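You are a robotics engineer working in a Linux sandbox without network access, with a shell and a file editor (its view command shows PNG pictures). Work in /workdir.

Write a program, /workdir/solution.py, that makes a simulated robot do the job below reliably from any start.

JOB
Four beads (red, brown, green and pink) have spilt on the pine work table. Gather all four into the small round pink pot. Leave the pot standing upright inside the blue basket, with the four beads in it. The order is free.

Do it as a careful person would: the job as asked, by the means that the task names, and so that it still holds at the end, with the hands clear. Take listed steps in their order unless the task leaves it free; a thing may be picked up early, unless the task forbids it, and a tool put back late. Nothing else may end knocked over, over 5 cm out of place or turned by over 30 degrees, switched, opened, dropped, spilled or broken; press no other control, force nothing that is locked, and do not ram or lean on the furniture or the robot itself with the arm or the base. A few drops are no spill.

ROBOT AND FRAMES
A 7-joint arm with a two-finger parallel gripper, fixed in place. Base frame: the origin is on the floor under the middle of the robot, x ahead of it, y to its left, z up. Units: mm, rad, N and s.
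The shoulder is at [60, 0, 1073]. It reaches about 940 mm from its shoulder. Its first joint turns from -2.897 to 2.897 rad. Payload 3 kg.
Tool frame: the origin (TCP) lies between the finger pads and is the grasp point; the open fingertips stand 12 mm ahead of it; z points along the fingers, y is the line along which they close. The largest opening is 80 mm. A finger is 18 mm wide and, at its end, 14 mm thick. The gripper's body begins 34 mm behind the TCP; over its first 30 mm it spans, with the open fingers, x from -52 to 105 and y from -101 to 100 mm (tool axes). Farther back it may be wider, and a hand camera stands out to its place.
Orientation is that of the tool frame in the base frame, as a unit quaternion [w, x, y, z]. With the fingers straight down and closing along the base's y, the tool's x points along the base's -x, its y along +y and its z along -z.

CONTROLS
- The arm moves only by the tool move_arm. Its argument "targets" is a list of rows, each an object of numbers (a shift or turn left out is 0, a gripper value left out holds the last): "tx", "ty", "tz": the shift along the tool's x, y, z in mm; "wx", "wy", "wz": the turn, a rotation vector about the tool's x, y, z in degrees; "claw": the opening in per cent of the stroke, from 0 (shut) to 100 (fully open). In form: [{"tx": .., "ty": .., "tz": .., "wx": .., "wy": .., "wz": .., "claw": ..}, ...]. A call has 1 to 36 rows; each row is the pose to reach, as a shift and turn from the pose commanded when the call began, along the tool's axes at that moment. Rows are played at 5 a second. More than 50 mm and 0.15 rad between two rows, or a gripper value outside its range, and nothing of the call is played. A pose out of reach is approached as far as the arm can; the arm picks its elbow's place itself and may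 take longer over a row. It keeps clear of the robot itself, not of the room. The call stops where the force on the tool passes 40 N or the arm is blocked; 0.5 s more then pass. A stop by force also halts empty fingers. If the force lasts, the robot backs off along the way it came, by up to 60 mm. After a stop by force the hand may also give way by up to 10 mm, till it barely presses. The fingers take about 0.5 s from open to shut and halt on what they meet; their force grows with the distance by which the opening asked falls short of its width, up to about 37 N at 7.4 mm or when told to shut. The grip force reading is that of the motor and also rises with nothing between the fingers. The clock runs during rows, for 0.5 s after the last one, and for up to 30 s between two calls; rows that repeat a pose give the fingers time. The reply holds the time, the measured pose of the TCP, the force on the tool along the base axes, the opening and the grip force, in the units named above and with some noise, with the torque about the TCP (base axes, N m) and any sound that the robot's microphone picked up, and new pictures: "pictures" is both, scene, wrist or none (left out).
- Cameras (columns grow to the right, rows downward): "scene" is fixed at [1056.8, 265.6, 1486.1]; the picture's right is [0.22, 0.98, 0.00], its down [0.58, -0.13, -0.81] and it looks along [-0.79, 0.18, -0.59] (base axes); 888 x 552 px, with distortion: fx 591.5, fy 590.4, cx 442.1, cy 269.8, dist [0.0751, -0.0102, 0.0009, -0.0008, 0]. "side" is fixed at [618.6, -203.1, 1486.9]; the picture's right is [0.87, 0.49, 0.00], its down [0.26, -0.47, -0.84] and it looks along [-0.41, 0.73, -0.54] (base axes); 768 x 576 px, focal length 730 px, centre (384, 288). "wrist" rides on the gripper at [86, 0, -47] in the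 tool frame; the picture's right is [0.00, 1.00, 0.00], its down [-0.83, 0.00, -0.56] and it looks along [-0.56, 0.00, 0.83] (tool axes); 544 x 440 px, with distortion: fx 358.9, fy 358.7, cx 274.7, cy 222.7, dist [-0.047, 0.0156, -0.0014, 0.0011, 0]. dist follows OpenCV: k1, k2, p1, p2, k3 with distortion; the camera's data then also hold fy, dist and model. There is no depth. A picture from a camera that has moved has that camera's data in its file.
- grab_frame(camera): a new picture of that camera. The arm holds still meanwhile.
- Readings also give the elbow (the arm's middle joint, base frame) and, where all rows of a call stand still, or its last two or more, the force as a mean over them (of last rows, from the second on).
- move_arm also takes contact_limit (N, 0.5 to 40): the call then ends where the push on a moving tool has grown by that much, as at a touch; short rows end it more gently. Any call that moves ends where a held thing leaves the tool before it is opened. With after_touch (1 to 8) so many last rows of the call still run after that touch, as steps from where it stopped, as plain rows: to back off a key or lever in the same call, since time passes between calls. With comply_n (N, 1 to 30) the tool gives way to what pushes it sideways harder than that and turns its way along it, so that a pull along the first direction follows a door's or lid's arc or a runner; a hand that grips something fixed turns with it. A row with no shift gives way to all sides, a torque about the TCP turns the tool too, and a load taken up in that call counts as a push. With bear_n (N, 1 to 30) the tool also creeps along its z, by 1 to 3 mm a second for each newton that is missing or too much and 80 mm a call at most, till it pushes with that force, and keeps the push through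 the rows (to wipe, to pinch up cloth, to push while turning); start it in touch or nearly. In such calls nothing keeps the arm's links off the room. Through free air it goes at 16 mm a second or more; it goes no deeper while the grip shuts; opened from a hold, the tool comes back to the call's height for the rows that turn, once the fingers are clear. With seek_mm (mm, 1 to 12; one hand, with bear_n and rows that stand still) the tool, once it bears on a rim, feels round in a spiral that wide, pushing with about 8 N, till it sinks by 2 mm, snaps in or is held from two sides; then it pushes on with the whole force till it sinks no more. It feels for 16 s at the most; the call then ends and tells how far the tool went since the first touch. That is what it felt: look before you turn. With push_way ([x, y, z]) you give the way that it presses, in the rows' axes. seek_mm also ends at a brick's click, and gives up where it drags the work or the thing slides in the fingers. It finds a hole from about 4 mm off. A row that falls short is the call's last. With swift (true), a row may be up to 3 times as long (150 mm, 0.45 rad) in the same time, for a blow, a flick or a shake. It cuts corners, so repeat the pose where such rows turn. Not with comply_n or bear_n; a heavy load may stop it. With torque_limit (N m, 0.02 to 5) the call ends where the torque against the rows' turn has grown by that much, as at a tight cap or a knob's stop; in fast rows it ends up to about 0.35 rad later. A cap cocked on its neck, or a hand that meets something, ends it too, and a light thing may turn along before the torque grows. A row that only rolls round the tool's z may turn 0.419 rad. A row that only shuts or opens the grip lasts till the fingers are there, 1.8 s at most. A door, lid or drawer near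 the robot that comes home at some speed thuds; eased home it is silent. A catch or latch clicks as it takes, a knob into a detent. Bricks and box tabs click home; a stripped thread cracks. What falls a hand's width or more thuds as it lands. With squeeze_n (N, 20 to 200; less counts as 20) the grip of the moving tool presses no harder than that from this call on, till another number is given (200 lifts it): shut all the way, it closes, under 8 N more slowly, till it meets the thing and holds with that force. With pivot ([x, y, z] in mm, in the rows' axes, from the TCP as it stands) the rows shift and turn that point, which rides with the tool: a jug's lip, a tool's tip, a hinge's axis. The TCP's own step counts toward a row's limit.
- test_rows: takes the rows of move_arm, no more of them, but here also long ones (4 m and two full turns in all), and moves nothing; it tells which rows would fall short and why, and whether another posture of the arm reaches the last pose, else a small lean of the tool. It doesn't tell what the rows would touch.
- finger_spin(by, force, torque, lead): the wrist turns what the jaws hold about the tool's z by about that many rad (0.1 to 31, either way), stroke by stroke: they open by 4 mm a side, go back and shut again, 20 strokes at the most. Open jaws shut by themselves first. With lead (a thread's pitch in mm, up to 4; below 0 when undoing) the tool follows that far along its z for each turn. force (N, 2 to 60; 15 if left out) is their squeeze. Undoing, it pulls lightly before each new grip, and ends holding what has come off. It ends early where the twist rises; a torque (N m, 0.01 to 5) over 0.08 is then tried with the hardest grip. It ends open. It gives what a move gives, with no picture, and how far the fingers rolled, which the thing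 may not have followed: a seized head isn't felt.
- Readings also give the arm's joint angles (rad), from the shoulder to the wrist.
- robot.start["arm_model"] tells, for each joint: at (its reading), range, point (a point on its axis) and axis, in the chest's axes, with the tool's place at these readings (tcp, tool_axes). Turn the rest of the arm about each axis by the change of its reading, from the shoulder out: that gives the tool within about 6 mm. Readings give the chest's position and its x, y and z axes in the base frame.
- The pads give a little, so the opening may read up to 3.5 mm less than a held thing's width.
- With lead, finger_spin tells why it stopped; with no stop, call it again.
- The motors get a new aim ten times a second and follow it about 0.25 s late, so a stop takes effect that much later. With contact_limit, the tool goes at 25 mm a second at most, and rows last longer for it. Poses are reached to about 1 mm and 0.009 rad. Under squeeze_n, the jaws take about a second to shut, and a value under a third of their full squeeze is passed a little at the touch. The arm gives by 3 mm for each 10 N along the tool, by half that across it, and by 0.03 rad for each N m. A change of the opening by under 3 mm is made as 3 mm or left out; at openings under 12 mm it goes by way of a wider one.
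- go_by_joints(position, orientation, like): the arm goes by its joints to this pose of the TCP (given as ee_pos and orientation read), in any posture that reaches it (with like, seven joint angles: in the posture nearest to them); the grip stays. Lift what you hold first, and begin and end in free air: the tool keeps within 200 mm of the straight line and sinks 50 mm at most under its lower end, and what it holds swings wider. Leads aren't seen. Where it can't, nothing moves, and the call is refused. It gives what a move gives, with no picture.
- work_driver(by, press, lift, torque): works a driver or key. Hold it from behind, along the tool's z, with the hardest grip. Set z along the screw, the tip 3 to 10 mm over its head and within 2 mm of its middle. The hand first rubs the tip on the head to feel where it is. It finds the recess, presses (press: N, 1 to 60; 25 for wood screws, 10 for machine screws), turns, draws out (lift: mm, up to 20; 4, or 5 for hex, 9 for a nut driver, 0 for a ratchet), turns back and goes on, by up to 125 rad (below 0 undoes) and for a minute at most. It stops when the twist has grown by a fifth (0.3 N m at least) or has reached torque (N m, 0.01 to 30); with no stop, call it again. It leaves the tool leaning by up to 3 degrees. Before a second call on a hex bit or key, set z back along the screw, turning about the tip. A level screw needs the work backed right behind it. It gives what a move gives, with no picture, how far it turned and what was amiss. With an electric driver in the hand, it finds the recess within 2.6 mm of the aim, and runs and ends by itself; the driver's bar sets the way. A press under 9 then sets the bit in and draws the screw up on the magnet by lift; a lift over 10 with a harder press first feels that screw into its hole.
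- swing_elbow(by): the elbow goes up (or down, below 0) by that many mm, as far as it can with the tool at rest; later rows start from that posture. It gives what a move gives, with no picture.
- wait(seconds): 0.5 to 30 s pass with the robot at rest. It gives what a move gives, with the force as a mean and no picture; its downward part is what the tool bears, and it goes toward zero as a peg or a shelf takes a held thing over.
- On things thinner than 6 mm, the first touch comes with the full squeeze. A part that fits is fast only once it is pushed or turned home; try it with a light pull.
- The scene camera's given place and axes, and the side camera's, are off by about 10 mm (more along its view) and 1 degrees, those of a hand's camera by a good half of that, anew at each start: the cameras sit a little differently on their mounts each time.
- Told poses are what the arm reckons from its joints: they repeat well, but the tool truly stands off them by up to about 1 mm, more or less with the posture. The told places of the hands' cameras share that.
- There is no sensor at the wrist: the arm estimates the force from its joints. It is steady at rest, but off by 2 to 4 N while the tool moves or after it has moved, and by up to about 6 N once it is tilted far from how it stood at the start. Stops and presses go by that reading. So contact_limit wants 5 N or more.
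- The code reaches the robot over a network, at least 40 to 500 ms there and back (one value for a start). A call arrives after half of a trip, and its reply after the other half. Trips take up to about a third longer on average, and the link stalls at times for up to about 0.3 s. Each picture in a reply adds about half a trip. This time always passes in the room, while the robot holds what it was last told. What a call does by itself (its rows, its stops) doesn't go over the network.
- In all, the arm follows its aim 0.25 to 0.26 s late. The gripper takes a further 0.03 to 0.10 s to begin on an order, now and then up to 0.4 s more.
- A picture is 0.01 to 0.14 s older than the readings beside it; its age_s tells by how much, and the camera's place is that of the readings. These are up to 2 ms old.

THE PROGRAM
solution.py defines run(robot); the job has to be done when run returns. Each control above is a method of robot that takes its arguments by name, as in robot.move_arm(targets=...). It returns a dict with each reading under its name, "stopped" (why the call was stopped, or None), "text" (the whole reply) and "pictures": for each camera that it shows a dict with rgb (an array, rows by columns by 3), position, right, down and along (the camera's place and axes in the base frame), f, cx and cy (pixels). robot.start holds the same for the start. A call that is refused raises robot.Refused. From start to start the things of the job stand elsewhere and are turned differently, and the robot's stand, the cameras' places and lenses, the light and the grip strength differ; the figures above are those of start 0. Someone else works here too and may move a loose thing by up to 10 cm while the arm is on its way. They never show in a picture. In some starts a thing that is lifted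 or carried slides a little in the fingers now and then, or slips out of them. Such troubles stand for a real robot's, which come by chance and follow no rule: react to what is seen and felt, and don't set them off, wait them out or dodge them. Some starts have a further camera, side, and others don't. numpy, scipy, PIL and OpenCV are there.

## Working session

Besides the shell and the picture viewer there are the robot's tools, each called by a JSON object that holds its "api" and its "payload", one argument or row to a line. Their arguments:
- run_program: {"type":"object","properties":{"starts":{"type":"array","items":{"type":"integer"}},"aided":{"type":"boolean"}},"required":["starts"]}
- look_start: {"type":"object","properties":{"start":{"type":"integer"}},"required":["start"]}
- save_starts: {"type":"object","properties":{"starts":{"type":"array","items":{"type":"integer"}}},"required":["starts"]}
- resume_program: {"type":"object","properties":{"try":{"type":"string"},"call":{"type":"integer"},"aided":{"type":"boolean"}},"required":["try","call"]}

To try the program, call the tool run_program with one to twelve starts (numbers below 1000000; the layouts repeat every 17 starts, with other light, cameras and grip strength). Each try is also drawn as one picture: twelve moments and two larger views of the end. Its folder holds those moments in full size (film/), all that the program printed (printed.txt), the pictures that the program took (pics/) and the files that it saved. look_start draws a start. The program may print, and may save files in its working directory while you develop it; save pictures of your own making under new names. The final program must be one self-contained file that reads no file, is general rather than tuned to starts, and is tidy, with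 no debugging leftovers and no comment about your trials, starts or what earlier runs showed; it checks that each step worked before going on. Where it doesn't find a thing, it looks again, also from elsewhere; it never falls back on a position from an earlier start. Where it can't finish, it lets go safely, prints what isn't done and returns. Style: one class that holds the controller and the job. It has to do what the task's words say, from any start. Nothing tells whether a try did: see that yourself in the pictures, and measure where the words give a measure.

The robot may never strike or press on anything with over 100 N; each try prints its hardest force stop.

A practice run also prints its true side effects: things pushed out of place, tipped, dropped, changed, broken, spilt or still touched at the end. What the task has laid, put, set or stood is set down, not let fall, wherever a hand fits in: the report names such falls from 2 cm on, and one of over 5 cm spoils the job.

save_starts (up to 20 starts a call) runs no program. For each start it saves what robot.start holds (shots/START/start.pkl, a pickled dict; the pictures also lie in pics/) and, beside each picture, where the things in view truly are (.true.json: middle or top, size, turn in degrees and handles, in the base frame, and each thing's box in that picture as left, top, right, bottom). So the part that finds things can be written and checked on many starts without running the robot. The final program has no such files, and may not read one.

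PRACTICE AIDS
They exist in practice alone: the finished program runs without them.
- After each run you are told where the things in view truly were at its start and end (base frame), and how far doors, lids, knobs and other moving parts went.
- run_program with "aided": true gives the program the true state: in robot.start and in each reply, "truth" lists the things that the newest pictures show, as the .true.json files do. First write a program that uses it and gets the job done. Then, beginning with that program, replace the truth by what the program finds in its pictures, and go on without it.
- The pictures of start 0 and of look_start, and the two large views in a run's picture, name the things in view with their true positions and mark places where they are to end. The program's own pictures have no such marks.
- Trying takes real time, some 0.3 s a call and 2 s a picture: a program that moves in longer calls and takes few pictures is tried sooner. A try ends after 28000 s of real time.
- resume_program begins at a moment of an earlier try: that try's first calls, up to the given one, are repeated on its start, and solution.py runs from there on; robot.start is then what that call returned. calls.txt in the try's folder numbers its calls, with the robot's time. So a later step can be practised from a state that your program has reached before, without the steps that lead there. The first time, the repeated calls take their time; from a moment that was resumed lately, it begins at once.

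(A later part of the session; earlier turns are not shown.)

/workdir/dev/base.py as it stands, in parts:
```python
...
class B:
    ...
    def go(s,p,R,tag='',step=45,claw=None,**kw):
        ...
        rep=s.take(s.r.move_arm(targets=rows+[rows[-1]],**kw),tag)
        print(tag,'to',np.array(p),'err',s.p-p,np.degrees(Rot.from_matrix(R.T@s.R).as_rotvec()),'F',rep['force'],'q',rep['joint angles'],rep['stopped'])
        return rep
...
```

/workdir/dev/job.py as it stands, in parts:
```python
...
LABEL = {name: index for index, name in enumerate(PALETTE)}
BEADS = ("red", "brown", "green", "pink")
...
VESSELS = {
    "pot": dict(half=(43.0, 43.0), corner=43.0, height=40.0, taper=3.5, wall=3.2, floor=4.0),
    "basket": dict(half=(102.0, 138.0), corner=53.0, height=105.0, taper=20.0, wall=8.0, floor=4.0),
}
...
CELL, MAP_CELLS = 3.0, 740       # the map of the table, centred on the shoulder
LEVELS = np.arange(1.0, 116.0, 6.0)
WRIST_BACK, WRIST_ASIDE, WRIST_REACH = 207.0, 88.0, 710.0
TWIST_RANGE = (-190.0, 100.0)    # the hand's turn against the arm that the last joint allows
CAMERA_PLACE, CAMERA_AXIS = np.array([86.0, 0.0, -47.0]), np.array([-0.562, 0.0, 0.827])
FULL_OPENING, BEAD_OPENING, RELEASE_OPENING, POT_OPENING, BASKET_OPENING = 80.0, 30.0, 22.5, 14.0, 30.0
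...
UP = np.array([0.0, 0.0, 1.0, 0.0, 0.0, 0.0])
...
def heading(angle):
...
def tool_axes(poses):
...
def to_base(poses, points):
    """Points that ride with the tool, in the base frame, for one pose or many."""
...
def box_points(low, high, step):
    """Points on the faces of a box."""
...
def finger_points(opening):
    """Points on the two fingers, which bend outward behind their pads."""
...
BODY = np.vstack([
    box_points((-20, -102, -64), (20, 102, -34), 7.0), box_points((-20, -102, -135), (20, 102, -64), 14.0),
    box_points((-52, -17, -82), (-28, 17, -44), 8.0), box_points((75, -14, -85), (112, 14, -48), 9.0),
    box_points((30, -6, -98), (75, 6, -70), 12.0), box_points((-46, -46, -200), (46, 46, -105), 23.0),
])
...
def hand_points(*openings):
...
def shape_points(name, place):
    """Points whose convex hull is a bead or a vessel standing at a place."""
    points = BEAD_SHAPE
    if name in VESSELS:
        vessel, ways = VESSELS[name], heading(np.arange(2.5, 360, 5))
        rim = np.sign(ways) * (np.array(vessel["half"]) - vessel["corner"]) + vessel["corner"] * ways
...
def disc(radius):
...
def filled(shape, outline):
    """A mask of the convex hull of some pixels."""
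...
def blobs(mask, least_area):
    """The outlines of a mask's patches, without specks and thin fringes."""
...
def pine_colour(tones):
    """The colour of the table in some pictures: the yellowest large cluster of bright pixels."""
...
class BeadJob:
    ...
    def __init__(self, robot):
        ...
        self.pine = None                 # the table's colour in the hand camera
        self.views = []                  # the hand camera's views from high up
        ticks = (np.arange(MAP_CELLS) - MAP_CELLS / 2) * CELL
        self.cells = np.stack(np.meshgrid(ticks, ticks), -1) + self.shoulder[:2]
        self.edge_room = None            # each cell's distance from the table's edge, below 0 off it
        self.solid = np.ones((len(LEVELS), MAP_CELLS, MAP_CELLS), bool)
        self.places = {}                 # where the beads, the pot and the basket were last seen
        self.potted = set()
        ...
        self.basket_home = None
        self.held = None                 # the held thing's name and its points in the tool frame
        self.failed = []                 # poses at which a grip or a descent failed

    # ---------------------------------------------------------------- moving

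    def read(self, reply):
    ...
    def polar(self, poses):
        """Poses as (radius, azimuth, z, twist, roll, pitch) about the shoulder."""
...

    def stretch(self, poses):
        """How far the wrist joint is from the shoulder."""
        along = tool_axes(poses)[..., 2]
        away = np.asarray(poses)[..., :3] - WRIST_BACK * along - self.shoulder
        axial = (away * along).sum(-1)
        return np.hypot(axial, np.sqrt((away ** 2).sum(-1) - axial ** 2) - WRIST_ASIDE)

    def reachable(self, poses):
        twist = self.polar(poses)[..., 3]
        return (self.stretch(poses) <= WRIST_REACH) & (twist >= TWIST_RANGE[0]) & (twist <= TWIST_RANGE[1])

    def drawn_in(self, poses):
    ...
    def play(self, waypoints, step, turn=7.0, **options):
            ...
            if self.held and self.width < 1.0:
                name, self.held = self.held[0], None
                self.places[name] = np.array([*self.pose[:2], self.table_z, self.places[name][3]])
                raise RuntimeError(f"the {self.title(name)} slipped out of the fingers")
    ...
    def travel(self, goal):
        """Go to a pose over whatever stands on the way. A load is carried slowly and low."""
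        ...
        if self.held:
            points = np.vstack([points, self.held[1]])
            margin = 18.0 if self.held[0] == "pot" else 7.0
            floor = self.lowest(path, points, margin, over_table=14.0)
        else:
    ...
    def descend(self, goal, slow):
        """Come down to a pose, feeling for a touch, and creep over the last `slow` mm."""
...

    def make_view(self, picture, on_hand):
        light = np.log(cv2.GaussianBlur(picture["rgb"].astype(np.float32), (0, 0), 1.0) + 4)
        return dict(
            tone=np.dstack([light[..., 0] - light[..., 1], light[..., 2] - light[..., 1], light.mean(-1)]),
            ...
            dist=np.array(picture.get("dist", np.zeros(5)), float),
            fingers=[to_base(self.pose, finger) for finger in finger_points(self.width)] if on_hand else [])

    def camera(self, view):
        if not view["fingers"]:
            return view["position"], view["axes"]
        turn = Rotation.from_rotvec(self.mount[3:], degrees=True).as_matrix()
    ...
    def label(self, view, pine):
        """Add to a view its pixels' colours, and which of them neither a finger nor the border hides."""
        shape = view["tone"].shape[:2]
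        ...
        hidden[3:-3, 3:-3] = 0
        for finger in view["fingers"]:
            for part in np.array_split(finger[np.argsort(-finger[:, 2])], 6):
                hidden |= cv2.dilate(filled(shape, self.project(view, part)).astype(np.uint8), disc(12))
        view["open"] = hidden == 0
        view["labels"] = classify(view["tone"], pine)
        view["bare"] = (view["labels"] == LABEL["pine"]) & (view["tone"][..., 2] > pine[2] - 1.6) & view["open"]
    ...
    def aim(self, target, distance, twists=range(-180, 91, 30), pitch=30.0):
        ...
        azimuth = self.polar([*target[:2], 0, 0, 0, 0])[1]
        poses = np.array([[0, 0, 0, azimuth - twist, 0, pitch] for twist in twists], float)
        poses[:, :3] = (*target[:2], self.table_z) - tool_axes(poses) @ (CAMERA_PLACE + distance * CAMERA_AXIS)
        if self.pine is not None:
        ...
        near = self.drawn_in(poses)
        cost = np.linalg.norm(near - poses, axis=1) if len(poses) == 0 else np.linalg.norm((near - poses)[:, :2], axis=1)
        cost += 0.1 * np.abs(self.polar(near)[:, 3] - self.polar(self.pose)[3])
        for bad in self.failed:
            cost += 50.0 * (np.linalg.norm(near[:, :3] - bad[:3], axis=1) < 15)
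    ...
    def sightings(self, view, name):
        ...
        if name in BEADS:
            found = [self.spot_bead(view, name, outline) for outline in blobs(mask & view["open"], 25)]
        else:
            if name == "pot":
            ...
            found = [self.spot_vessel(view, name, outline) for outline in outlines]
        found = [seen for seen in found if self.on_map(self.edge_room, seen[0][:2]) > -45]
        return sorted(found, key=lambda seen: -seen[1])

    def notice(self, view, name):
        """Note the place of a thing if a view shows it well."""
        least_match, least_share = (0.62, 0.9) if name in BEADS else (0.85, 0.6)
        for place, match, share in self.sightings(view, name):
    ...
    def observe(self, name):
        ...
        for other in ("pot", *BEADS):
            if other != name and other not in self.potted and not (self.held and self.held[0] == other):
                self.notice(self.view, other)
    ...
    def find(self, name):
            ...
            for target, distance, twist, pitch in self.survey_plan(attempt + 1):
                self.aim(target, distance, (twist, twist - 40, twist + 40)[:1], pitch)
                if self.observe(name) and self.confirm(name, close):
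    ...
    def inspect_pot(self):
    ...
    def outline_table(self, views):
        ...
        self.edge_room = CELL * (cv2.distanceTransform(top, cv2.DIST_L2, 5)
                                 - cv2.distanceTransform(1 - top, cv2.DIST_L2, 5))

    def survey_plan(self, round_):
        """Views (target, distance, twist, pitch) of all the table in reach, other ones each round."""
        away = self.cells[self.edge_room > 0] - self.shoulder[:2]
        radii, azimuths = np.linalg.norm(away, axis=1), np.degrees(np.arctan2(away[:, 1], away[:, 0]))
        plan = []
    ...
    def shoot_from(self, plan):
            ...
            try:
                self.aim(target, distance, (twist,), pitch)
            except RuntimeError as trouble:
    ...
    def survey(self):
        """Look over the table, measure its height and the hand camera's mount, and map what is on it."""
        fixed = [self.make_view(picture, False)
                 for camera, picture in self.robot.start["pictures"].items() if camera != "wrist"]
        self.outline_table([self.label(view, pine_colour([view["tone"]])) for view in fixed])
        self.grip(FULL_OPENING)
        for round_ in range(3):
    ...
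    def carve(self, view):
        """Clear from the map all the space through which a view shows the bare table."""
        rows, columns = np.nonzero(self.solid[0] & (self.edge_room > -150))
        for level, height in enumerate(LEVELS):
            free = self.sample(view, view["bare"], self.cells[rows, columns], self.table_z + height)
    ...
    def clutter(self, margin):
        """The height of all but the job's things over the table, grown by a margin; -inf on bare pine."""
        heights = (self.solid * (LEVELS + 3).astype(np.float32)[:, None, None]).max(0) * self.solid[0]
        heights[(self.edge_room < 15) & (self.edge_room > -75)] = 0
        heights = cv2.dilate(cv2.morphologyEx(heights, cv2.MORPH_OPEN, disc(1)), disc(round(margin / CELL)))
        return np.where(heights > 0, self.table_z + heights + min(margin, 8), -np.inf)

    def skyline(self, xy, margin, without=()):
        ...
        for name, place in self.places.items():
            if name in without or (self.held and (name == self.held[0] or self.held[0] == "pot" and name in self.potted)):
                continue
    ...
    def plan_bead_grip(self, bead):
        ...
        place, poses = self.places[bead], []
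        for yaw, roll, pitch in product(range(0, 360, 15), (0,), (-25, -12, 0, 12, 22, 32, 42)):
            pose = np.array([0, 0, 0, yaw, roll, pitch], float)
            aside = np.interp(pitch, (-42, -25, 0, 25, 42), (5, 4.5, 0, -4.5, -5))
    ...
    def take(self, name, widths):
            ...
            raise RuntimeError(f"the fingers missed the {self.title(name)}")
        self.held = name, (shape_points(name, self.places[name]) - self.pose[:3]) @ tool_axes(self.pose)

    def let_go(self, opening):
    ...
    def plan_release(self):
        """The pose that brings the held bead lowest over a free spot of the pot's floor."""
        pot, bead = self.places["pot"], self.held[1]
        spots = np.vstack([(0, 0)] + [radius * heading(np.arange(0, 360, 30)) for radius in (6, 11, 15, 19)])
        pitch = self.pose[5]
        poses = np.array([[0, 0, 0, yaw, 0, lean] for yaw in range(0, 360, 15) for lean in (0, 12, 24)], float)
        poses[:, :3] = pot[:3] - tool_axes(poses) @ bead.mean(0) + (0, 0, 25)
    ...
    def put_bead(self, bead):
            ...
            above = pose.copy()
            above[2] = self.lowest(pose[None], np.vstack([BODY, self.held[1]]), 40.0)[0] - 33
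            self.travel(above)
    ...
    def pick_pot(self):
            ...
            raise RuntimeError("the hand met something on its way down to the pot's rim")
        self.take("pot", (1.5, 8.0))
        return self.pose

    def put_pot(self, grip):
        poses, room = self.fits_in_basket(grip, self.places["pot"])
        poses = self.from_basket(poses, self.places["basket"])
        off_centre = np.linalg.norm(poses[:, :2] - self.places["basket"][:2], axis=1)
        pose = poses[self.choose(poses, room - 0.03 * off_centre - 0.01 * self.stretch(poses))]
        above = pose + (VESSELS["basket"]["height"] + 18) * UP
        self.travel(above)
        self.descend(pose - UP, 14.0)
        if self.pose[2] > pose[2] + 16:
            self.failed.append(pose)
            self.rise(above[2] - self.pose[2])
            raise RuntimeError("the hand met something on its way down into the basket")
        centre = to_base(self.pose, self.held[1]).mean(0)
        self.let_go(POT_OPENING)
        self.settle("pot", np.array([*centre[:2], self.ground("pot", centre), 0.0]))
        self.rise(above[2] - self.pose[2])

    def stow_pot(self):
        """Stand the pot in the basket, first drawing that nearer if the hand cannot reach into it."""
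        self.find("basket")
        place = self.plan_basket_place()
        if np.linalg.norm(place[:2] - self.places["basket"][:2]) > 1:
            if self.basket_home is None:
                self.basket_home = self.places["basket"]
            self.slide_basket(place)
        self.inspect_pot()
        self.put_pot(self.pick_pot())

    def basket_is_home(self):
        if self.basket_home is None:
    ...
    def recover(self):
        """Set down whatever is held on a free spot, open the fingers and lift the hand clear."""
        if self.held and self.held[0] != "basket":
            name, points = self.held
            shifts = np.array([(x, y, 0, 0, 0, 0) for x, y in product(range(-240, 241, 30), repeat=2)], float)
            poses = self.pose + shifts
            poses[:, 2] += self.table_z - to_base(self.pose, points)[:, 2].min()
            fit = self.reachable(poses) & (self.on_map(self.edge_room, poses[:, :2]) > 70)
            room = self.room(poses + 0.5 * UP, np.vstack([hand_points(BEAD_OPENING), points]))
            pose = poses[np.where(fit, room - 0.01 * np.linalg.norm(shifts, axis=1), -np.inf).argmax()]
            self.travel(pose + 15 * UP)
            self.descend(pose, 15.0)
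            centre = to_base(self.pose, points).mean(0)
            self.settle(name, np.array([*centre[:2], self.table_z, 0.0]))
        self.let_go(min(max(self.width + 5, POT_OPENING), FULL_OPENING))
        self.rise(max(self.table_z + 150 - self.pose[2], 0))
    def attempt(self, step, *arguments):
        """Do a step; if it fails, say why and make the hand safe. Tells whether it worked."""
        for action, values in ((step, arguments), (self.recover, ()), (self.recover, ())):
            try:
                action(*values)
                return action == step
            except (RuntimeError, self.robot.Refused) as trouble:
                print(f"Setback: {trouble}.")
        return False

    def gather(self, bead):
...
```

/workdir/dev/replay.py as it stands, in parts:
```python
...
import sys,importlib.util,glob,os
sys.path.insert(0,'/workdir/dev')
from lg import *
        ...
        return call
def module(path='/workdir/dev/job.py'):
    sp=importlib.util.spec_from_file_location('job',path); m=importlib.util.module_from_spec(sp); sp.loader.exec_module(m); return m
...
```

View /workdir/pics/sheet.png

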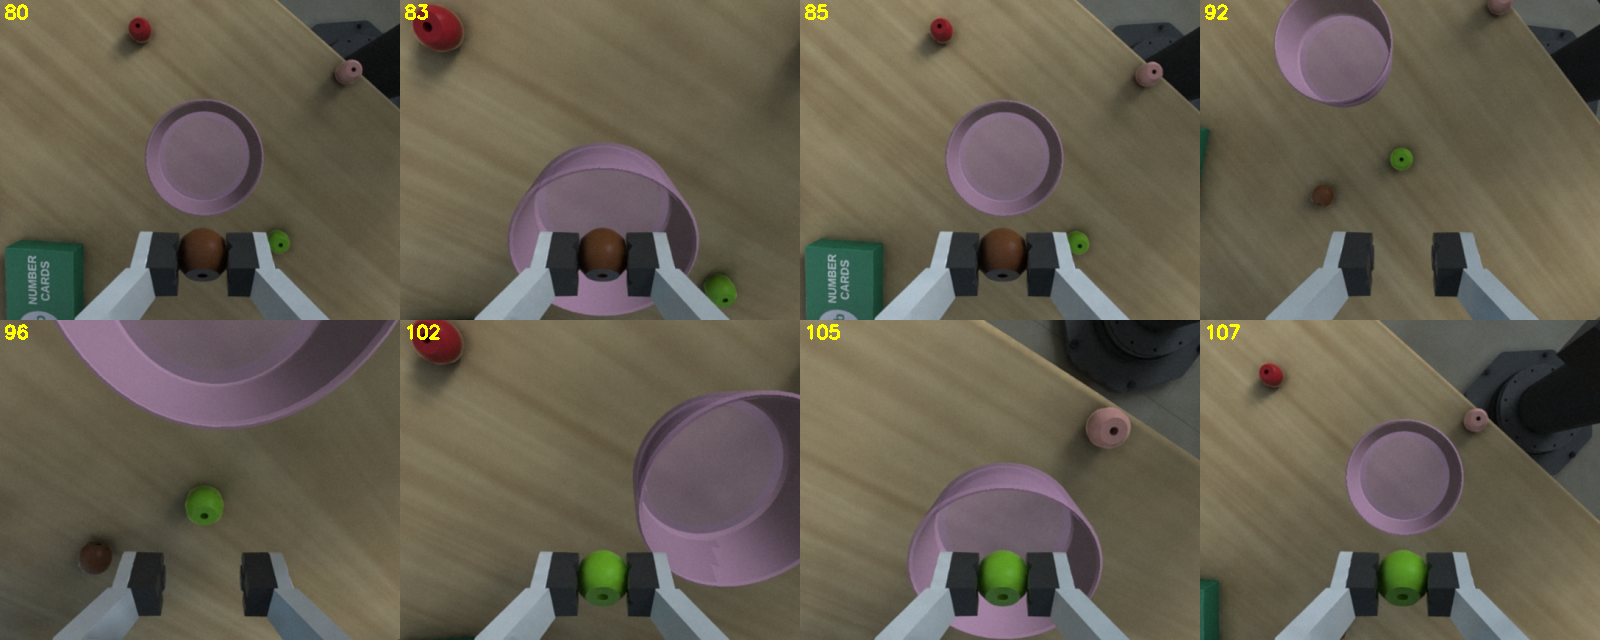

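View /workdir/runs/006_start34/film/00_0s.png

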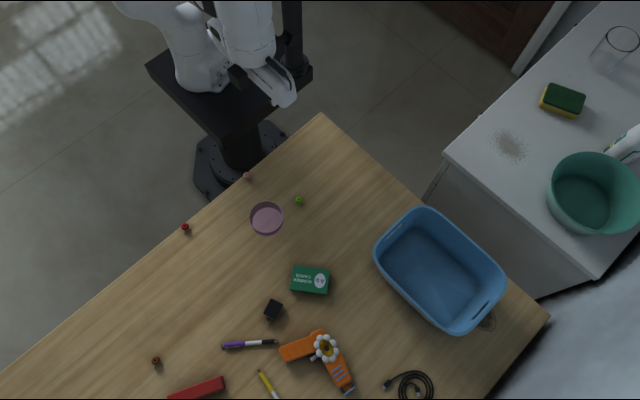

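```bash
cd /workdir && cp dev/job.py dev/job_v1.py && python3 - <<'EOF'
s=open('dev/job.py').read()
def rep(a,b,n=1):
    global s
    assert s.count(a)==n,(s.count(a),a)
    s=s.replace(a,b)
rep('''WRIST_BACK, WRIST_ASIDE, WRIST_REACH = 207.0, 88.0, 710.0
''','''UPPER_ARM, FOREARM, FOREARM_SKEW = 326.6, 392.8, 12.1
WRIST_BACK, WRIST_ASIDE, WRIST_REACH, WRIST_BEND = 207.0, 88.0, 710.0, 27.0
''')
rep('''        self.views = []                  # the hand camera's views from high up
''','''        self.views = []                  # the hand camera's views from high up
        self.view = None                 # its latest view
''')
rep('''        self.solid = np.ones((len(LEVELS), MAP_CELLS, MAP_CELLS), bool)
''','''        self.open_air = None             # the cells on and off the table's edge where nothing stands
        self.solid = np.ones((len(LEVELS), MAP_CELLS, MAP_CELLS), bool)
        self.skylines = {}               # the height of the clutter for each margin, until the map changes
''')
rep('''        self.held = None                 # the held thing's name and its points in the tool frame
''','''        self.held = None                 # the held thing's name
        self.load = None                 # its points in the tool frame
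        self.taken_at = None             # the pose at which it was taken
''')
rep('''    def stretch(self, poses):
        """How far the wrist joint is from the shoulder."""
        along = tool_axes(poses)[..., 2]
        away = np.asarray(poses)[..., :3] - WRIST_BACK * along - self.shoulder
        axial = (away * along).sum(-1)
        return np.hypot(axial, np.sqrt((away ** 2).sum(-1) - axial ** 2) - WRIST_ASIDE)

    def reachable(self, poses):
        twist = self.polar(poses)[..., 3]
        return (self.stretch(poses) <= WRIST_REACH) & (twist >= TWIST_RANGE[0]) & (twist <= TWIST_RANGE[1])
''','''    def wrist(self, poses):
        """The way from the shoulder to the wrist joint: along the fingers, and across them."""
        along = tool_axes(poses)[..., 2]
        away = np.asarray(poses)[..., :3] - WRIST_BACK * along - self.shoulder
        axial = (away * along).sum(-1)
        return axial, np.sqrt((away ** 2).sum(-1) - axial ** 2) - WRIST_ASIDE

    def stretch(self, poses):
        return np.hypot(*self.wrist(poses))

    def bend(self, poses):
        """How far the hand is bent back against the forearm."""
        axial, across = self.wrist(poses)
        span = np.hypot(axial, across)
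        corner = np.arccos(np.clip((FOREARM ** 2 + span ** 2 - UPPER_ARM ** 2) / (2 * FOREARM * span), -1, 1))
        return np.degrees(corner - np.arctan2(across, axial)) + FOREARM_SKEW

    def reachable(self, poses):
        twist = self.polar(poses)[..., 3]
        return ((self.stretch(poses) <= WRIST_REACH) & (self.bend(poses) <= WRIST_BEND)
                & (twist >= TWIST_RANGE[0]) & (twist <= TWIST_RANGE[1]))
''')
rep('''                name, self.held = self.held[0], None
''','''                name, self.held = self.held, None
''')
rep('''            points = np.vstack([points, self.held[1]])
            margin = 18.0 if self.held[0] == "pot" else 7.0
''','''            points = np.vstack([points, self.load])
            margin = 18.0 if self.held == "pot" else 7.0
''')
rep('''    def make_view(self, picture, on_hand):
        light = np.log(cv2.GaussianBlur(picture["rgb"].astype(np.float32), (0, 0), 1.0) + 4)
''','''    def hand_parts(self):
        """Convex sets of points for what hides part of the hand camera's picture."""
        fingers = finger_points(self.width)
        fingers = fingers[:, np.argsort(fingers[0, :, 2])]
        parts = [part for finger in fingers for part in np.array_split(finger, 6)]
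        if self.held:
            parts += [self.load, box_points((-9, -10, -34), (9, 10, 12), 50.0)]
        return [to_base(self.pose, part) for part in parts]

    def make_view(self, picture, on_hand):
        light = np.log(cv2.GaussianBlur(picture["rgb"].astype(np.float32), (0, 0), 1.0) + 4)
''')
rep('''            fingers=[to_base(self.pose, finger) for finger in finger_points(self.width)] if on_hand else [])
''','''            hand=self.hand_parts() if on_hand else [])
''')
rep('''        if not view["fingers"]:
''','''        if not view["hand"]:
''')
rep('''which of them neither a finger nor the border hides."""''','''which of them neither the hand nor the border hides."""''')
rep('''        for finger in view["fingers"]:
            for part in np.array_split(finger[np.argsort(-finger[:, 2])], 6):
                hidden |= cv2.dilate(filled(shape, self.project(view, part)).astype(np.uint8), disc(12))
        view["open"] = hidden == 0
''','''        hand = np.zeros(shape, np.uint8)
        for part in view["hand"]:
            hand |= filled(shape, self.project(view, part))
        view["open"] = (hidden | cv2.dilate(hand, disc(12))) == 0
''')
rep('''        poses = np.array([[0, 0, 0, azimuth - twist, 0, pitch] for twist in twists], float)
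''','''        poses = np.array([[0, 0, 0, azimuth - twist, 0, pitch - less] for twist in twists for less in (0, 15)], float)
''')
rep('''        cost = np.linalg.norm(near - poses, axis=1) if len(poses) == 0 else np.linalg.norm((near - poses)[:, :2], axis=1)
        cost += 0.1 * np.abs(self.polar(near)[:, 3] - self.polar(self.pose)[3])
''','''        cost = np.linalg.norm((near - poses)[:, :2], axis=1) + 1000.0 * (self.bend(near) > WRIST_BEND)
        cost += 0.1 * np.abs(self.polar(near)[:, 3] - self.polar(self.pose)[3]) + 5.0 * (pitch - poses[:, 5])
''')
rep('''            found = [self.spot_bead(view, name, outline) for outline in blobs(mask & view["open"], 25)]
''','''            gleams = np.isin(view["labels"], (-1, LABEL["pink"], LABEL["grey"]))
            outlines = blobs(mask & view["open"], 25)
            outlines += [outline for outline in blobs((mask | gleams) & view["open"], 25)
                         if mask[filled(mask.shape, outline)].mean() > 0.5]
            found = [self.spot_bead(view, name, outline) for outline in outlines]
''')
rep('''(0.62, 0.9) if name in BEADS else (0.85, 0.6)''','''(0.62, 0.9) if name in BEADS else (0.85, 0.4)''')
rep('''        if name in VESSELS:
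            self.solid[0, rim''','''        self.skylines.clear()
        if name in VESSELS:
            self.solid[0, rim''')
rep('''            if other != name and other not in self.potted and not (self.held and self.held[0] == other):''',
'''            if other not in (name, self.held, *self.potted):''')
rep('''                self.aim(target, distance, (twist, twist - 40, twist + 40)[:1], pitch)''','''                self.aim(target, distance, (twist,), pitch)''')
rep('''                                 - cv2.distanceTransform(1 - top, cv2.DIST_L2, 5))
''','''                                 - cv2.distanceTransform(1 - top, cv2.DIST_L2, 5))
        stand = MAP_CELLS / 2 + 300 / CELL * heading(np.arange(0, 360, 30))
        in_front = filled(mask.shape, np.vstack([np.argwhere(top)[:, ::-1], stand]))
        self.open_air = (self.edge_room < 15) & (in_front | (self.edge_room > -75))
        self.skylines.clear()
''')
rep('''        rows, columns = np.nonzero(self.solid[0] & (self.edge_room > -150))
''','''        self.skylines.clear()
        rows, columns = np.nonzero(self.solid[0] & (self.edge_room > -150))
''')
rep('''        heights = (self.solid * (LEVELS + 3).astype(np.float32)[:, None, None]).max(0) * self.solid[0]
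        heights[(self.edge_room < 15) & (self.edge_room > -75)] = 0
        heights = cv2.dilate(cv2.morphologyEx(heights, cv2.MORPH_OPEN, disc(1)), disc(round(margin / CELL)))
        return np.where(heights > 0, self.table_z + heights + min(margin, 8), -np.inf)
''','''        if margin not in self.skylines:
            heights = (self.solid * (LEVELS + 3).astype(np.uint8)[:, None, None]).max(0)
            heights[~self.solid[0] | self.open_air] = 0
            heights = cv2.dilate(cv2.morphologyEx(heights, cv2.MORPH_OPEN, disc(1)), disc(round(margin / CELL)))
            self.skylines[margin] = np.where(heights > 0, heights + min(margin, 8.0), -np.inf)
        return self.table_z + self.skylines[margin]
''')
rep('''            if name in without or (self.held and (name == self.held[0] or self.held[0] == "pot" and name in self.potted)):''',
'''            if name in (self.held, *without) or (self.held == "pot" and name in self.potted):''')
rep('''        for yaw, roll, pitch in product(range(0, 360, 15), (0,), (-25, -12, 0, 12, 22, 32, 42)):
            pose = np.array([0, 0, 0, yaw, roll, pitch], float)''','''        for yaw, pitch in product(range(0, 360, 15), (-25, -12, 0, 12, 22, 32, 42)):
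            pose = np.array([0, 0, 0, yaw, 0, pitch], float)''')
rep('''        self.held = name, (shape_points(name, self.places[name]) - self.pose[:3]) @ tool_axes(self.pose)
''','''        self.held, self.taken_at = name, self.pose
        self.load = (shape_points(name, self.places[name]) - self.pose[:3]) @ tool_axes(self.pose)
''')
rep('''        pot, bead = self.places["pot"], self.held[1]
''','''        pot, bead = self.places["pot"], self.load
''')
rep('''        pitch = self.pose[5]
''','''        pitch = self.taken_at[5]
''')
rep('''np.vstack([BODY, self.held[1]]), 40.0)[0] - 33''','''np.vstack([BODY, self.load]), 40.0)[0] - 33''')
rep('''        self.take("pot", (1.5, 8.0))
        return self.pose

    def put_pot(self, grip):
        poses, room = self.fits_in_basket(grip, self.places["pot"])
        poses = self.from_basket(poses, self.places["basket"])
        off_centre = np.linalg.norm(poses[:, :2] - self.places["basket"][:2], axis=1)
        pose = poses[self.choose(poses, room - 0.03 * off_centre - 0.01 * self.stretch(poses))]
        above = pose + (VESSELS["basket"]["height"] + 18) * UP
        self.travel(above)
        self.descend''','''        self.take("pot", (1.5, 8.0))

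    def watch_basket(self):
        """Which pixels of the fixed cameras show the basket, and which the bare table round it."""
        masks = []
        for camera, pine in self.fixed_pine.items():
            view = self.label(self.make_view(self.robot.grab_frame(camera=camera)["pictures"][camera], False), pine)
            outline = self.project(view, shape_points("basket", self.places["basket"]))
            near = filled(view["open"].shape, outline.mean(0) + 1.5 * (outline - outline.mean(0)))
            masks.append((near & (view["labels"] == LABEL["basket"]), near & view["clean"]))
        return masks

    def basket_moved(self, before):
        """Whether basket and table have changed places in the fixed cameras' pictures."""
        return any(blobs((basket & now_bare) | (bare & now_basket), 60)
                   for (basket, bare), (now_basket, now_bare) in zip(before, self.watch_basket()))

    def put_pot(self, watched):
        fits, room = self.fits_in_basket(self.taken_at, self.places["pot"])
        room = room - 0.03 * np.linalg.norm(fits[:, :2], axis=1)
        for _ in range(3):
            poses = self.from_basket(fits, self.places["basket"])
            pose = poses[self.choose(poses, room - 0.01 * self.stretch(poses))]
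            above = pose + (VESSELS["basket"]["height"] + 18) * UP
            self.travel(above)
            if not self.basket_moved(watched):
                break
            self.find("basket")
            watched = self.watch_basket()
        else:
            raise RuntimeError("the basket does not stand still")
        self.descend''')
rep('''        centre = to_base(self.pose, self.held[1]).mean(0)
        self.let_go(POT_OPENING)''','''        centre = to_base(self.pose, self.load).mean(0)
        self.let_go(POT_OPENING)''')
rep('''        self.inspect_pot()
        self.put_pot(self.pick_pot())
''','''        watched = self.watch_basket()
        self.inspect_pot()
        self.pick_pot()
        self.put_pot(watched)
''')
rep('''        fixed = [self.make_view(picture, False)
                 for camera, picture in self.robot.start["pictures"].items() if camera != "wrist"]
        self.outline_table([self.label(view, pine_colour([view["tone"]])) for view in fixed])
''','''        fixed = {camera: self.make_view(picture, False)
                 for camera, picture in self.robot.start["pictures"].items() if camera != "wrist"}
        self.fixed_pine = {camera: pine_colour([view["tone"]]) for camera, view in fixed.items()}
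        self.outline_table([self.label(view, self.fixed_pine[camera]) for camera, view in fixed.items()])
''')
rep('''        self.views = []                  # the hand''','''        self.fixed_pine = {}             # and in each fixed camera
        self.views = []                  # the hand''')
rep('''        if self.held and self.held[0] != "basket":
            name, points = self.held
            shifts = np.array([(x, y, 0, 0, 0, 0) for x, y in product(range(-240, 241, 30), repeat=2)], float)
            poses = self.pose + shifts
            poses[:, 2] += self.table_z - to_base(self.pose, points)[:, 2].min()
            fit = self.reachable(poses) & (self.on_map(self.edge_room, poses[:, :2]) > 70)
            room = self.room(poses + 0.5 * UP, np.vstack([hand_points(BEAD_OPENING), points]))
            pose = poses[np.where(fit, room - 0.01 * np.linalg.norm(shifts, axis=1), -np.inf).argmax()]
            self.travel(pose + 15 * UP)
            self.descend(pose, 15.0)
            centre = to_base(self.pose, points).mean(0)
            self.settle(name, np.array([*centre[:2], self.table_z, 0.0]))
''','''        if self.held and self.held != "basket":
            shifts = np.array(list(product(range(-240, 241, 30), repeat=2)), float)
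            poses = np.tile(self.taken_at, (len(shifts), 1))
            poses[:, :2] += shifts
            poses[:, 2] += self.table_z - to_base(self.taken_at, self.load)[:, 2].min()
            room = self.room(poses + 0.5 * UP, np.vstack([hand_points(BEAD_OPENING), self.load]))
            inland = np.minimum(self.on_map(self.edge_room, poses[:, :2]), 100)
            pose = poses[self.choose(poses, room + 0.3 * inland - 0.01 * np.linalg.norm(shifts, axis=1))]
            self.travel(pose + 15 * UP)
            self.descend(pose, 15.0)
            centre = to_base(self.pose, self.load).mean(0)
            self.settle(self.held, np.array([*centre[:2], self.table_z, 0.0]))
''')
rep('''        for action, values in ((step, arguments), (self.recover, ()), (self.recover, ())):
            try:
                action(*values)
                return action == step
            except (RuntimeError, self.robot.Refused) as trouble:
                print(f"Setback: {trouble}.")
        return False
''','''        for count, action in enumerate([lambda: step(*arguments)] + [self.recover] * 4):
            try:
                action()
                return count == 0
            except (RuntimeError, self.robot.Refused) as trouble:
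                print(f"Setback: {trouble}.")
        if self.held:
            self.descend(self.pose + (self.table_z - to_base(self.pose, self.load)[:, 2].min()) * UP, 15.0)
            self.places.pop(self.held)
            self.let_go(self.width + 5)
        return False
''')
open('dev/job.py','w').write(s)
EOF
grep -n "held\[" dev/job.py; cat > mk.sh <<'EOF'
#!/bin/sh
cat /workdir/dev/job.py /workdir/dev/harness.py > /workdir/solution.py
mkdir -p /workdir/dev/hist; n=$(ls /workdir/runs | tail -1 | cut -c1-3); cp /workdir/dev/job.py /workdir/dev/hist/after_$n.py
python3 -c "import ast;ast.parse(open('/workdir/solution.py').read())"
EOF
chmod +x mk.sh; sed -i "s/rep\['text'\].split('\\\\n')\[-1\]\[:200\])/[l for l in rep['text'].split('\\\\n') if 'short' in l][0][:200])/" dev/harness.py; grep -n SHORT dev/harness.py; ./mk.sh
cat > /tmp/t.py <<'EOF'
import sys; sys.path.insert(0,'/workdir/dev')
from replay import *
m,j,calls=replay(6,58)
for i,n in ((38,'red'),(47,'brown'),(51,'brown'),(58,'pot')):
    v=view_at(j,calls,i) ; s=j.sightings(v,n); print(i,[(p,round(a,2),round(b,2)) for p,a,b in s])
# bend check
for i,c in enumerate(calls[:400]):
    if 'ee_pos' in c[2] and i%12==5:
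        j.read(c[2]); print(i,j.bend(j.pose).round(1),-np.degrees(c[2]['joint angles'][5]).round(1))
EOF
python3 /tmp/t.py
```

```text
15:        elif name == 'move_arm' and 'short' in rep['text']: print('   SHORT call', len(s.calls) - 1, [l for l in rep['text'].split('\n') if 'short' in l][0][:200])
Setback: the arm did not get to where it was sent.
halt diverged at 38: move_arm vs grab_frame
38 [(array([392.7, 362.5, 759.2,   0. ]), np.float64(0.93), 1.0), (array([392.5, 362.7, 759.2,   0. ]), np.float64(0.83), 1.0)]
47 [(array([631.8, 569.1, 759.2,   0. ]), np.float64(0.88), 1.0), (array([631.8, 569.1, 759.2,   0. ]), np.float64(0.84), 1.0)]
51 [(array([632. , 568.9, 759.2,   0. ]), np.float64(0.93), 1.0), (array([632.5, 566.3, 759.2,   0. ]), np.float64(0.7), 1.0), (array([425.7, 729.4, 759.2,   0. ]), np.float64(0.18), 1.0), (array([391.5, 747.1, 759.2,   0. ]), np.float64(0.18), 1.0), (array([425.8, 729.4, 759.2,   0. ]), np.float64(0.09), 1.0)]
58 [(array([233.6, 494.6, 759.2,   0. ]), np.float64(0.83), np.float64(0.6)), (array([233.5, 495.2, 759.2,   0. ]), np.float64(0.08), np.float64(0.59))]
5 -67.9 -68.9
29 -87.6 -89.6
41 -54.7 -56.2
53 -53.7 -53.8
77 -37.4 -38.9
89 -59.5 -63.9
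101 -37.2 -38.6
137 -11.0 -16.5
149 -3.2 -3.2
161 16.6 16.7
173 32.6 32.7
245 -7.6 -31.5
257 5.3 -8.4
281 -57.9 -74.1
305 -51.5 -73.3
377 -24.8 -40.8
389 -39.6 -56.8
```

```bash
cd /workdir && python3 - <<'EOF'
s=open('dev/job.py').read()
a='''        found = [seen for seen in found if self.on_map(self.edge_room, seen[0][:2]) > -45]
        return sorted(found, key=lambda seen: -seen[1])
'''
b='''        best = []
        for seen in sorted(found, key=lambda seen: -seen[1]):
            if (self.on_map(self.edge_room, seen[0][:2]) > -45
                    and all(np.linalg.norm(seen[0][:2] - other[0][:2]) > 12 for other in best)):
                best.append(seen)
        return best
'''
assert a in s
open('dev/job.py','w').write(s.replace(a,b))
EOF
./mk.sh
```

```text
(no output)
```

{"api": "run_program", "payload": {
  "starts": [34,38,50]
}}

```text
start 34: the program ran to its end; ended at 414 s after 187 calls; force stops 0; side effects: none; picture: runs/007_start34/film.png
truly, at the start (base frame, mm): big bead middle [392.0, 363.0, 768.0], turned 20.0 degrees; bead pot middle [233.0, 494.0, 780.0], turned -36.0 degrees; big bead middle [631.0, 569.0, 768.0], turned 14.0 degrees; big bead middle [136.0, 509.0, 768.0], turned -140.0 degrees; big bead middle [188.0, 362.0, 768.0], turned -166.0 degrees; blue basket top [42.0, 873.0, 764.0], turned 0.0 degrees
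truly, at the end (base frame, mm): big bead middle [56.0, 907.0, 777.0], turned 68.0 degrees; bead pot middle [39.0, 911.0, 784.0], turned -12.0 degrees; big bead middle [23.0, 934.0, 777.0], turned 142.0 degrees; big bead middle [12.0, 916.0, 777.0], turned -160.0 degrees; big bead middle [63.0, 925.0, 777.0], turned 130.0 degrees; blue basket top [45.0, 872.0, 764.0], turned -2.0 degrees; plastic basket middle [45.0, 872.0, 812.0], turned -2.0 degrees; small cable plug middle [257.0, 1024.0, 763.0], turned 50.0 degrees; charging cable middle [258.0, 1017.0, 762.0]; large cable plug middle [297.0, 967.0, 763.0], turned -5.0 degrees; card box middle [260.0, 680.0, 770.0], turned -52.0 degrees; bubble blower toy middle [381.0, 833.0, 776.0], turned 80.0 degrees; orange toy trigger middle [375.0, 813.0, 775.0], slid to -0.0 (shut 0.0, open 5.0); cleaning bowl middle [-320.0, 1002.0, 891.0], turned -90.0 degrees; black charger middle [378.0, 673.0, 771.0], turned -70.0 degrees
truly, parts that move: orange toy trigger slides from 0 (shut) to 5 (open) mm: -0 at the start, -0 to -0 on the way, -0 at the end; red stapler arm turns from 0 (shut) to 6 (open) degrees: -0 at the start, -0 to -0 on the way, -0 at the end; grey remote power button slides from 0 (shut) to 2 (open) mm: -0 at the start, -0 to -0 on the way, -0 at the end; grey remote swing button slides from 0 (shut) to 2 (open) mm: -0 at the start, -0 to -0 on the way, -0 at the end; grey remote mode button slides from 0 (shut) to 2 (open) mm: -0 at the start, -0 to -0 on the way, -0 at the end; blue pencil case lid turns from 0 (shut) to 170 (open) degrees: -0 at the start, -0 to -0 on the way, -0 at the end; grey remote timer button slides from 0 (shut) to 2 (open) mm: -0 at the start, -0 to -0 on the way, -0 at the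 end
, 'green': array([136.4, 510.2]), 'pink': array([188. , 362.5])}
  calibrate 758.73 [ 0.8  6.  -5.   0.4 -0.7  0.2] {'pot': array([233.3, 494.8]), 'red': array([391.9, 362.9]), 'brown': array([632.4, 569.5]), 'green': array([136.6, 510.3]), 'pink': array([188. , 362.6])}
  [31] surveyed 10 [ 41.8 872.7 758.7  -1. ]
  [42 t=113.2] take red [392.9 364.7 773.1  90.3   0.1  -0.1] 17.4 [393.1 364.3 758.7   0. ]
  [48] let_go [238.4 486.7 782.3 120.4   0.1  11.8]
  [51] in pot [233.1 494.6 758.7   0. ] {'red': array([ 13.1, -24.5])}
  [85 t=203.9] take brown [ 726.1  567.   775.7 -135.3   -0.4   42. ] 17.1 [726.4 568.4 758.7   0. ]
  [92] let_go [227.2 497.6 784.  150.5   0.1  -0.2]
  [95] in pot [233.2 494.8 758.7   0. ] {'red': array([ 13.1, -24.5]), 'brown': array([ 0.7, -0.8])}
  [104 t=241.3] take green [135.8 510.4 772.7 164.7   0.1   0.2] 17.7 [136.  510.2 758.7   0. ]
  [111] let_go [220.7 492.9 793.4   0.   -0.1  11.9]
  [114] in pot [233.7 494.1 758.7   0. ] {'green': array([-16.2,  -1.5]), 'red': array([ 13.2, -25.1]), 'brown': array([ 3.9, -3.3])}
  [124 t=281.9] take pink [188.8 362.9 772.7  89.8   0.1   0.1] 17.4 [188.9 362.8 758.7   0. ]
  [130] let_go [233.9 510.  793.8  90.3   0.1   0.2]
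  [133] in pot [233.8 494.5 758.7   0. ] {'green': array([-16.2,  -1.6]), 'red': array([ 13.1, -24.7]), 'pink': array([ 0.8, 25.5]), 'brown': array([ 4.3, -3.9])}
  basket [ 41.3 873.  758.7  -1.3] -> [ 43.  793.  758.7  -1.3]
  [142 t=319.0] take basket [ 38.2 740.2 857.9 178.8 -11.    0.2] 3.7 [ 41.3 873.  758.7  -1.3]
  [144] let_go [ 40.2 659.9 858.2 178.6 -10.9  -0.2]
  [151] in pot [232.8 494.7 758.7   0. ] {'green': array([-16.3,  -1.7]), 'red': array([ 13.2, -24.7]), 'pink': array([ 0.9, 25.5]), 'brown': array([ 4.4, -3.9])}
  [158 t=349.8] take pot [221.7 456.4 788.3 160.   -5.   20.3] 4.3 [233.3 494.6 758.7   0. ]
  [167] let_go [  45.4  791.2  790.8 -173.2   -5.2   20.4]
  [170] in pot [ 40.2 832.2 762.7   0. ] {'green': array([-27.1,   4.6]), 'red': array([17.8, -4.6]), 'pink': array([23.1, 11.7]), 'brown': array([-16.4,  21.1])}
  [178 t=393.9] take basket [ 41.3 657.9 857.8 178.9 -10.1   0.2] 3.7 [ 45.2 790.8 758.7 178.4]
  [180] let_go [ 39.  740.  858.1 178.3 -11.5   0.1]
  [185] in pot [ 39.6 912.5 762.7   0. ] {'green': array([-27.3,   5.3]), 'red': array([17.8, -4.7]), 'pink': array([23. , 11.5]), 'brown': array([-15.8,  21.1])}
  [186] let_go [ 39.3 879.8 899.5 -89.    0.2  30.1]
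Done: the pot stands in the basket with all four beads.
cpu 31

start 38: the program ran to its end; ended at 259 s after 130 calls; force stops 0; side effects: none; picture: runs/007_start38/film.png
truly, at the start (base frame, mm): big bead middle [870.0, 318.0, 768.0], turned -156.0 degrees; bead pot middle [713.0, 349.0, 780.0], turned -5.0 degrees; big bead middle [529.0, 286.0, 768.0], turned -120.0 degrees; big bead middle [613.0, 388.0, 768.0], turned 135.0 degrees; big bead middle [288.0, 296.0, 768.0], turned -72.0 degrees; blue basket top [286.0, 781.0, 764.0], turned 15.0 degrees
truly, at the end (base frame, mm): big bead middle [264.0, 806.0, 776.0], turned -119.0 degrees; bead pot middle [277.0, 821.0, 784.0], turned 14.0 degrees; big bead middle [284.0, 835.0, 776.0], turned -116.0 degrees; big bead middle [264.0, 829.0, 776.0], turned 75.0 degrees; big bead middle [286.0, 812.0, 776.0], turned -64.0 degrees; blue basket top [286.0, 781.0, 764.0], turned 14.0 degrees; plastic basket middle [286.0, 781.0, 812.0], turned 14.0 degrees; small cable plug middle [507.0, 924.0, 763.0], turned 50.0 degrees; charging cable middle [508.0, 917.0, 762.0]; cleaning bowl middle [-70.0, 902.0, 891.0], turned -90.0 degrees; large cable plug middle [547.0, 867.0, 763.0], turned -5.0 degrees; card box middle [510.0, 580.0, 770.0], turned -52.0 degrees; bubble blower toy middle [631.0, 733.0, 776.0], turned 80.0 degrees; orange toy trigger middle [625.0, 713.0, 775.0], slid to -0.0 (shut 0.0, open 5.0)
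truly, parts that move: orange toy trigger slides from 0 (shut) to 5 (open) mm: -0 at the start, -0 to -0 on the way, -0 at the end; red stapler arm turns from 0 (shut) to 6 (open) degrees: -0 at the start, -0 to -0 on the way, -0 at the end; grey remote swing button slides from 0 (shut) to 2 (open) mm: -0 at the start, -0 to -0 on the way, -0 at the end; grey remote mode button slides from 0 (shut) to 2 (open) mm: -0 at the start, -0 to -0 on the way, -0 at the end; grey remote timer button slides from 0 (shut) to 2 (open) mm: -0 at the start, -0 to -0 on the way, -0 at the end
  calibrate 758.97 [-1.  -4.3  1.8  0.2  0.1 -0.2] {'pot': array([712.7, 350.4]), 'red': array([871.1, 320.3]), 'brown': array([529.5, 287.4]), 'green': array([612.7, 389.6]), 'pink': array([288.1, 297.1])}
  calibrate 758.95 [-1.1 -4.5  2.4  0.3  0.1 -0.1] {'pot': array([712.5, 350.5]), 'red': array([869.9, 319.6]), 'brown': array([528.7, 287.2]), 'green': array([612.7, 389.6]), 'pink': array([287.8, 297.1])}
  calibrate 759.02 [-1.1 -4.4  2.3  0.3  0.1 -0.1] {'pot': array([712.5, 350.5]), 'red': array([869.9, 319.7]), 'brown': array([528.7, 287.3]), 'green': array([612.7, 389.6]), 'pink': array([287.8, 297.1])}
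  [29] surveyed 9 [284.5 781.6 759.   14.1]
  [39 t=94.3] take red [ 868.5  318.9  775.4 -165.1    0.1   31.7] 18.0 [868.8 319.1 759.    0. ]
  [45] let_go [ 705.9  346.   784.1 -149.8    0.1    0.1]
  [48] in pot [711.8 350.4 759.    0. ] {'red': array([-15.5,  -9. ])}
  [57 t=123.8] take brown [ 527.1  285.7  772.5 -149.9   -0.2   -0.2] 17.5 [527.1 286.4 759.    0. ]
  [63] let_go [ 719.9  353.9  782.4 -150.3    0.2   11.9]
  [66] in pot [712.2 350.5 759.    0. ] {'red': array([-15.4,  -9. ]), 'brown': array([13.1,  6.8])}
  [75 t=153.7] take green [ 611.   388.9  773.1 -165.2   -0.    -0.2] 17.5 [611.1 389.  759.    0. ]
  [81] let_go [704.8 363.8 793.6 119.7   0.2   0.3]
  [84] in pot [712.2 350.7 759.    0. ] {'red': array([-15.7,  -9.7]), 'green': array([-7.3, 12.4]), 'brown': array([13.3,  6.6])}
  [93 t=184.5] take pink [286.7 297.5 773.  135.1  -0.3   0.1] 17.3 [286.3 297.4 759.    0. ]
  [100] let_go [719.6 338.2 793.  120.1   0.4  -0. ]
  [103] in pot [712.5 350.3 759.    0. ] {'red': array([-15.7,  -9.8]), 'green': array([-7.3, 12.4]), 'brown': array([13. ,  6.3]), 'pink': array([  8.1, -12.1])}
  basket [283.9 782.  759.   13.6] -> [283.9 782.  759.   13.6]
  [109] in pot [712.3 350.5 759.    0. ] {'red': array([-15.7,  -9.6]), 'green': array([-7.1, 12.7]), 'brown': array([13. ,  6.5]), 'pink': array([  8.1, -11.9])}
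  [116 t=227.2] take pot [707.4 309.5 791.9 169.9  -5.   20.4] 3.6 [712.2 350.1 759.    0. ]
  [125] let_go [ 284.   782.2  794.7 -166.6   -5.    20.4]
  [128] in pot [275.  821.9 763.    0. ] {'red': array([-11.9, -16.1]), 'green': array([-12.4,   8. ]), 'brown': array([ 8.8, 13.5]), 'pink': array([  9.5, -10.2])}
  [129] let_go [ 239.1  811.7  900.3 -164.6   -0.3   30. ]
Done: the pot stands in the basket with all four beads.
cpu 24

start 50: the program ran to its end; ended at 367 s after 167 calls; force stops 0; side effects: none; picture: runs/007_start50/film.png
truly, at the start (base frame, mm): big bead middle [751.0, 469.0, 768.0], turned -155.0 degrees; bead pot middle [422.0, 442.0, 780.0], turned -48.0 degrees; big bead middle [518.0, 306.0, 768.0], turned 8.0 degrees; big bead middle [262.0, 481.0, 768.0], turned 8.0 degrees; big bead middle [235.0, 323.0, 768.0], turned -144.0 degrees; blue basket top [247.0, 675.0, 764.0], turned 7.0 degrees; card box middle [460.0, 580.0, 770.0], turned -52.0 degrees; black charger middle [578.0, 573.0, 771.0], turned -70.0 degrees
truly, at the end (base frame, mm): big bead middle [232.0, 630.0, 777.0], turned -176.0 degrees; bead pot middle [259.0, 640.0, 784.0], turned -86.0 degrees; big bead middle [248.0, 652.0, 777.0], turned 179.0 degrees; big bead middle [250.0, 615.0, 777.0], turned -10.0 degrees; big bead middle [270.0, 633.0, 777.0], turned -147.0 degrees; blue basket top [247.0, 675.0, 764.0], turned 7.0 degrees; plastic basket middle [247.0, 675.0, 812.0], turned 7.0 degrees; card box middle [460.0, 580.0, 770.0], turned -52.0 degrees; bubble blower toy middle [581.0, 733.0, 776.0], turned 80.0 degrees; large cable plug middle [497.0, 867.0, 763.0], turned -5.0 degrees; orange toy trigger middle [575.0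, 713.0, 775.0], slid to -0.0 (shut 0.0, open 5.0); black charger middle [578.0, 573.0, 771.0], turned -70.0 degrees; charging cable middle [458.0, 917.0, 762.0]; small cable plug middle [457.0, 924.0, 763.0], turned 50.0 degrees; cleaning bowl middle [-120.0, 902.0, 891.0], turned -90.0 degrees
truly, parts that move: orange toy trigger slides from 0 (shut) to 5 (open) mm: -0 at the start, -0 to -0 on the way, -0 at the end; red stapler arm turns from 0 (shut) to 6 (open) degrees: -0 at the start, -0 to -0 on the way, -0 at the end; grey remote swing button slides from 0 (shut) to 2 (open) mm: -0 at the start, -0 to -0 on the way, -0 at the end; blue pencil case lid turns from 0 (shut) to 170 (open) degrees: -0 at the start, -0 to -0 on the way, -0 at the end
.3, 481.4]), 'pink': array([234.3, 323.2])}
  [23] surveyed 8 [245.9 675.7 759.    7.8]
  [33 t=90.2] take red [ 750.4  469.7  775.5 -179.6   -0.    22.1] 17.0 [749.5 469.7 759.    0. ]
  [40] let_go [ 415.5  438.5  783.1 -149.8    0.1   -0.1]
  [43] in pot [421.3 442.1 759.    0. ] {'red': array([-13.4,  -8.1])}
  [52 t=130.1] take brown [517.7 306.5 773.  180.   -0.1  -0.1] 18.0 [517.1 306.  759.    0. ]
  [58] let_go [ 429.2  447.3  783.5 -149.9    0.1   12.2]
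  [61] in pot [421.1 442.2 759.    0. ] {'red': array([-13.4,  -8.1]), 'brown': array([23.8, 10.1])}
  [71 t=170.1] take green [261.5 482.2 774.3 104.9  -0.  -12. ] 18.0 [261.3 481.7 759.    0. ]
  [77] let_go [427.7 431.7 793.8 120.    0.3  -0.3]
  [80] in pot [422.2 444.5 759.    0. ] {'red': array([-12.9,  -7.7]), 'green': array([  7.9, -18.7]), 'brown': array([23.8, 10.3])}
  [89 t=205.5] take pink [233.7 323.4 772.9 119.8  -0.2   0. ] 18.0 [234.1 323.4 759.    0. ]
  [95] let_go [421.7 455.1 793.8 105.2   0.    0. ]
  [98] in pot [422.5 444.4 759.    0. ] {'pink': array([-0.9,  9.6]), 'red': array([-12.9,  -7.7]), 'green': array([  7.9, -18.8]), 'brown': array([23.8, 10.3])}
  basket [244.9 677.8 759.    8.4] -> [244.9 677.8 759.    8.4]
  [104] in pot [422.4 444.5 759.    0. ] {'pink': array([-0.8,  9.3]), 'red': array([-12.9,  -7.8]), 'green': array([  7.8, -18.8]), 'brown': array([23.7, 10.3])}
  [112 t=251.8] take pot [ 389.5  465.8  789.1 -119.9    4.9   20.1] 3.2 [422.8 444.  759.    0. ]
   SOUND call 114 heard: thud
  [121] let_go [ 244.6  677.9  794.4 -163.8    4.9   19.7]
  [126] in pot [257.7 640.3 763.    0. ] {'pink': array([10.7, -7.4]), 'red': array([-26.2,  -9.2]), 'green': array([ -9. , -25.6])}
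  [141 t=315.2] take brown [600.1 492.  773.5 134.8  -0.    0.1] 17.5 [600.1 491.5 759.    0. ]
   STOP call 144 [413.2, 604.2, 886.0] 0.0 stopped in row 3: the held thing left the tool; the commanded pose is now the measured one
   SOUND call 144 heard: thud
Setback: the brown bead slipped out of the fingers.
  [145] let_go [412.9 604.3 886.  143.4   0.2   6.3]
  [155 t=343.0] take brown [388.  658.2 775.4 164.9   0.4 -25.1] 18.5 [388.4 658.  759.    0. ]
  [162] let_go [250.9 648.1 799.2 150.2   0.   11.9]
  [165] in pot [257.6 640.1 763.    0. ] {'pink': array([10.8, -7.5]), 'red': array([-26.3,  -9.8]), 'green': array([ -9. , -25.4]), 'brown': array([-11. ,  11.7])}
  [166] let_go [224.9 651.2 899.9 162.9   0.1  30.3]
Done: the pot stands in the basket with all four beads.
cpu 32
```

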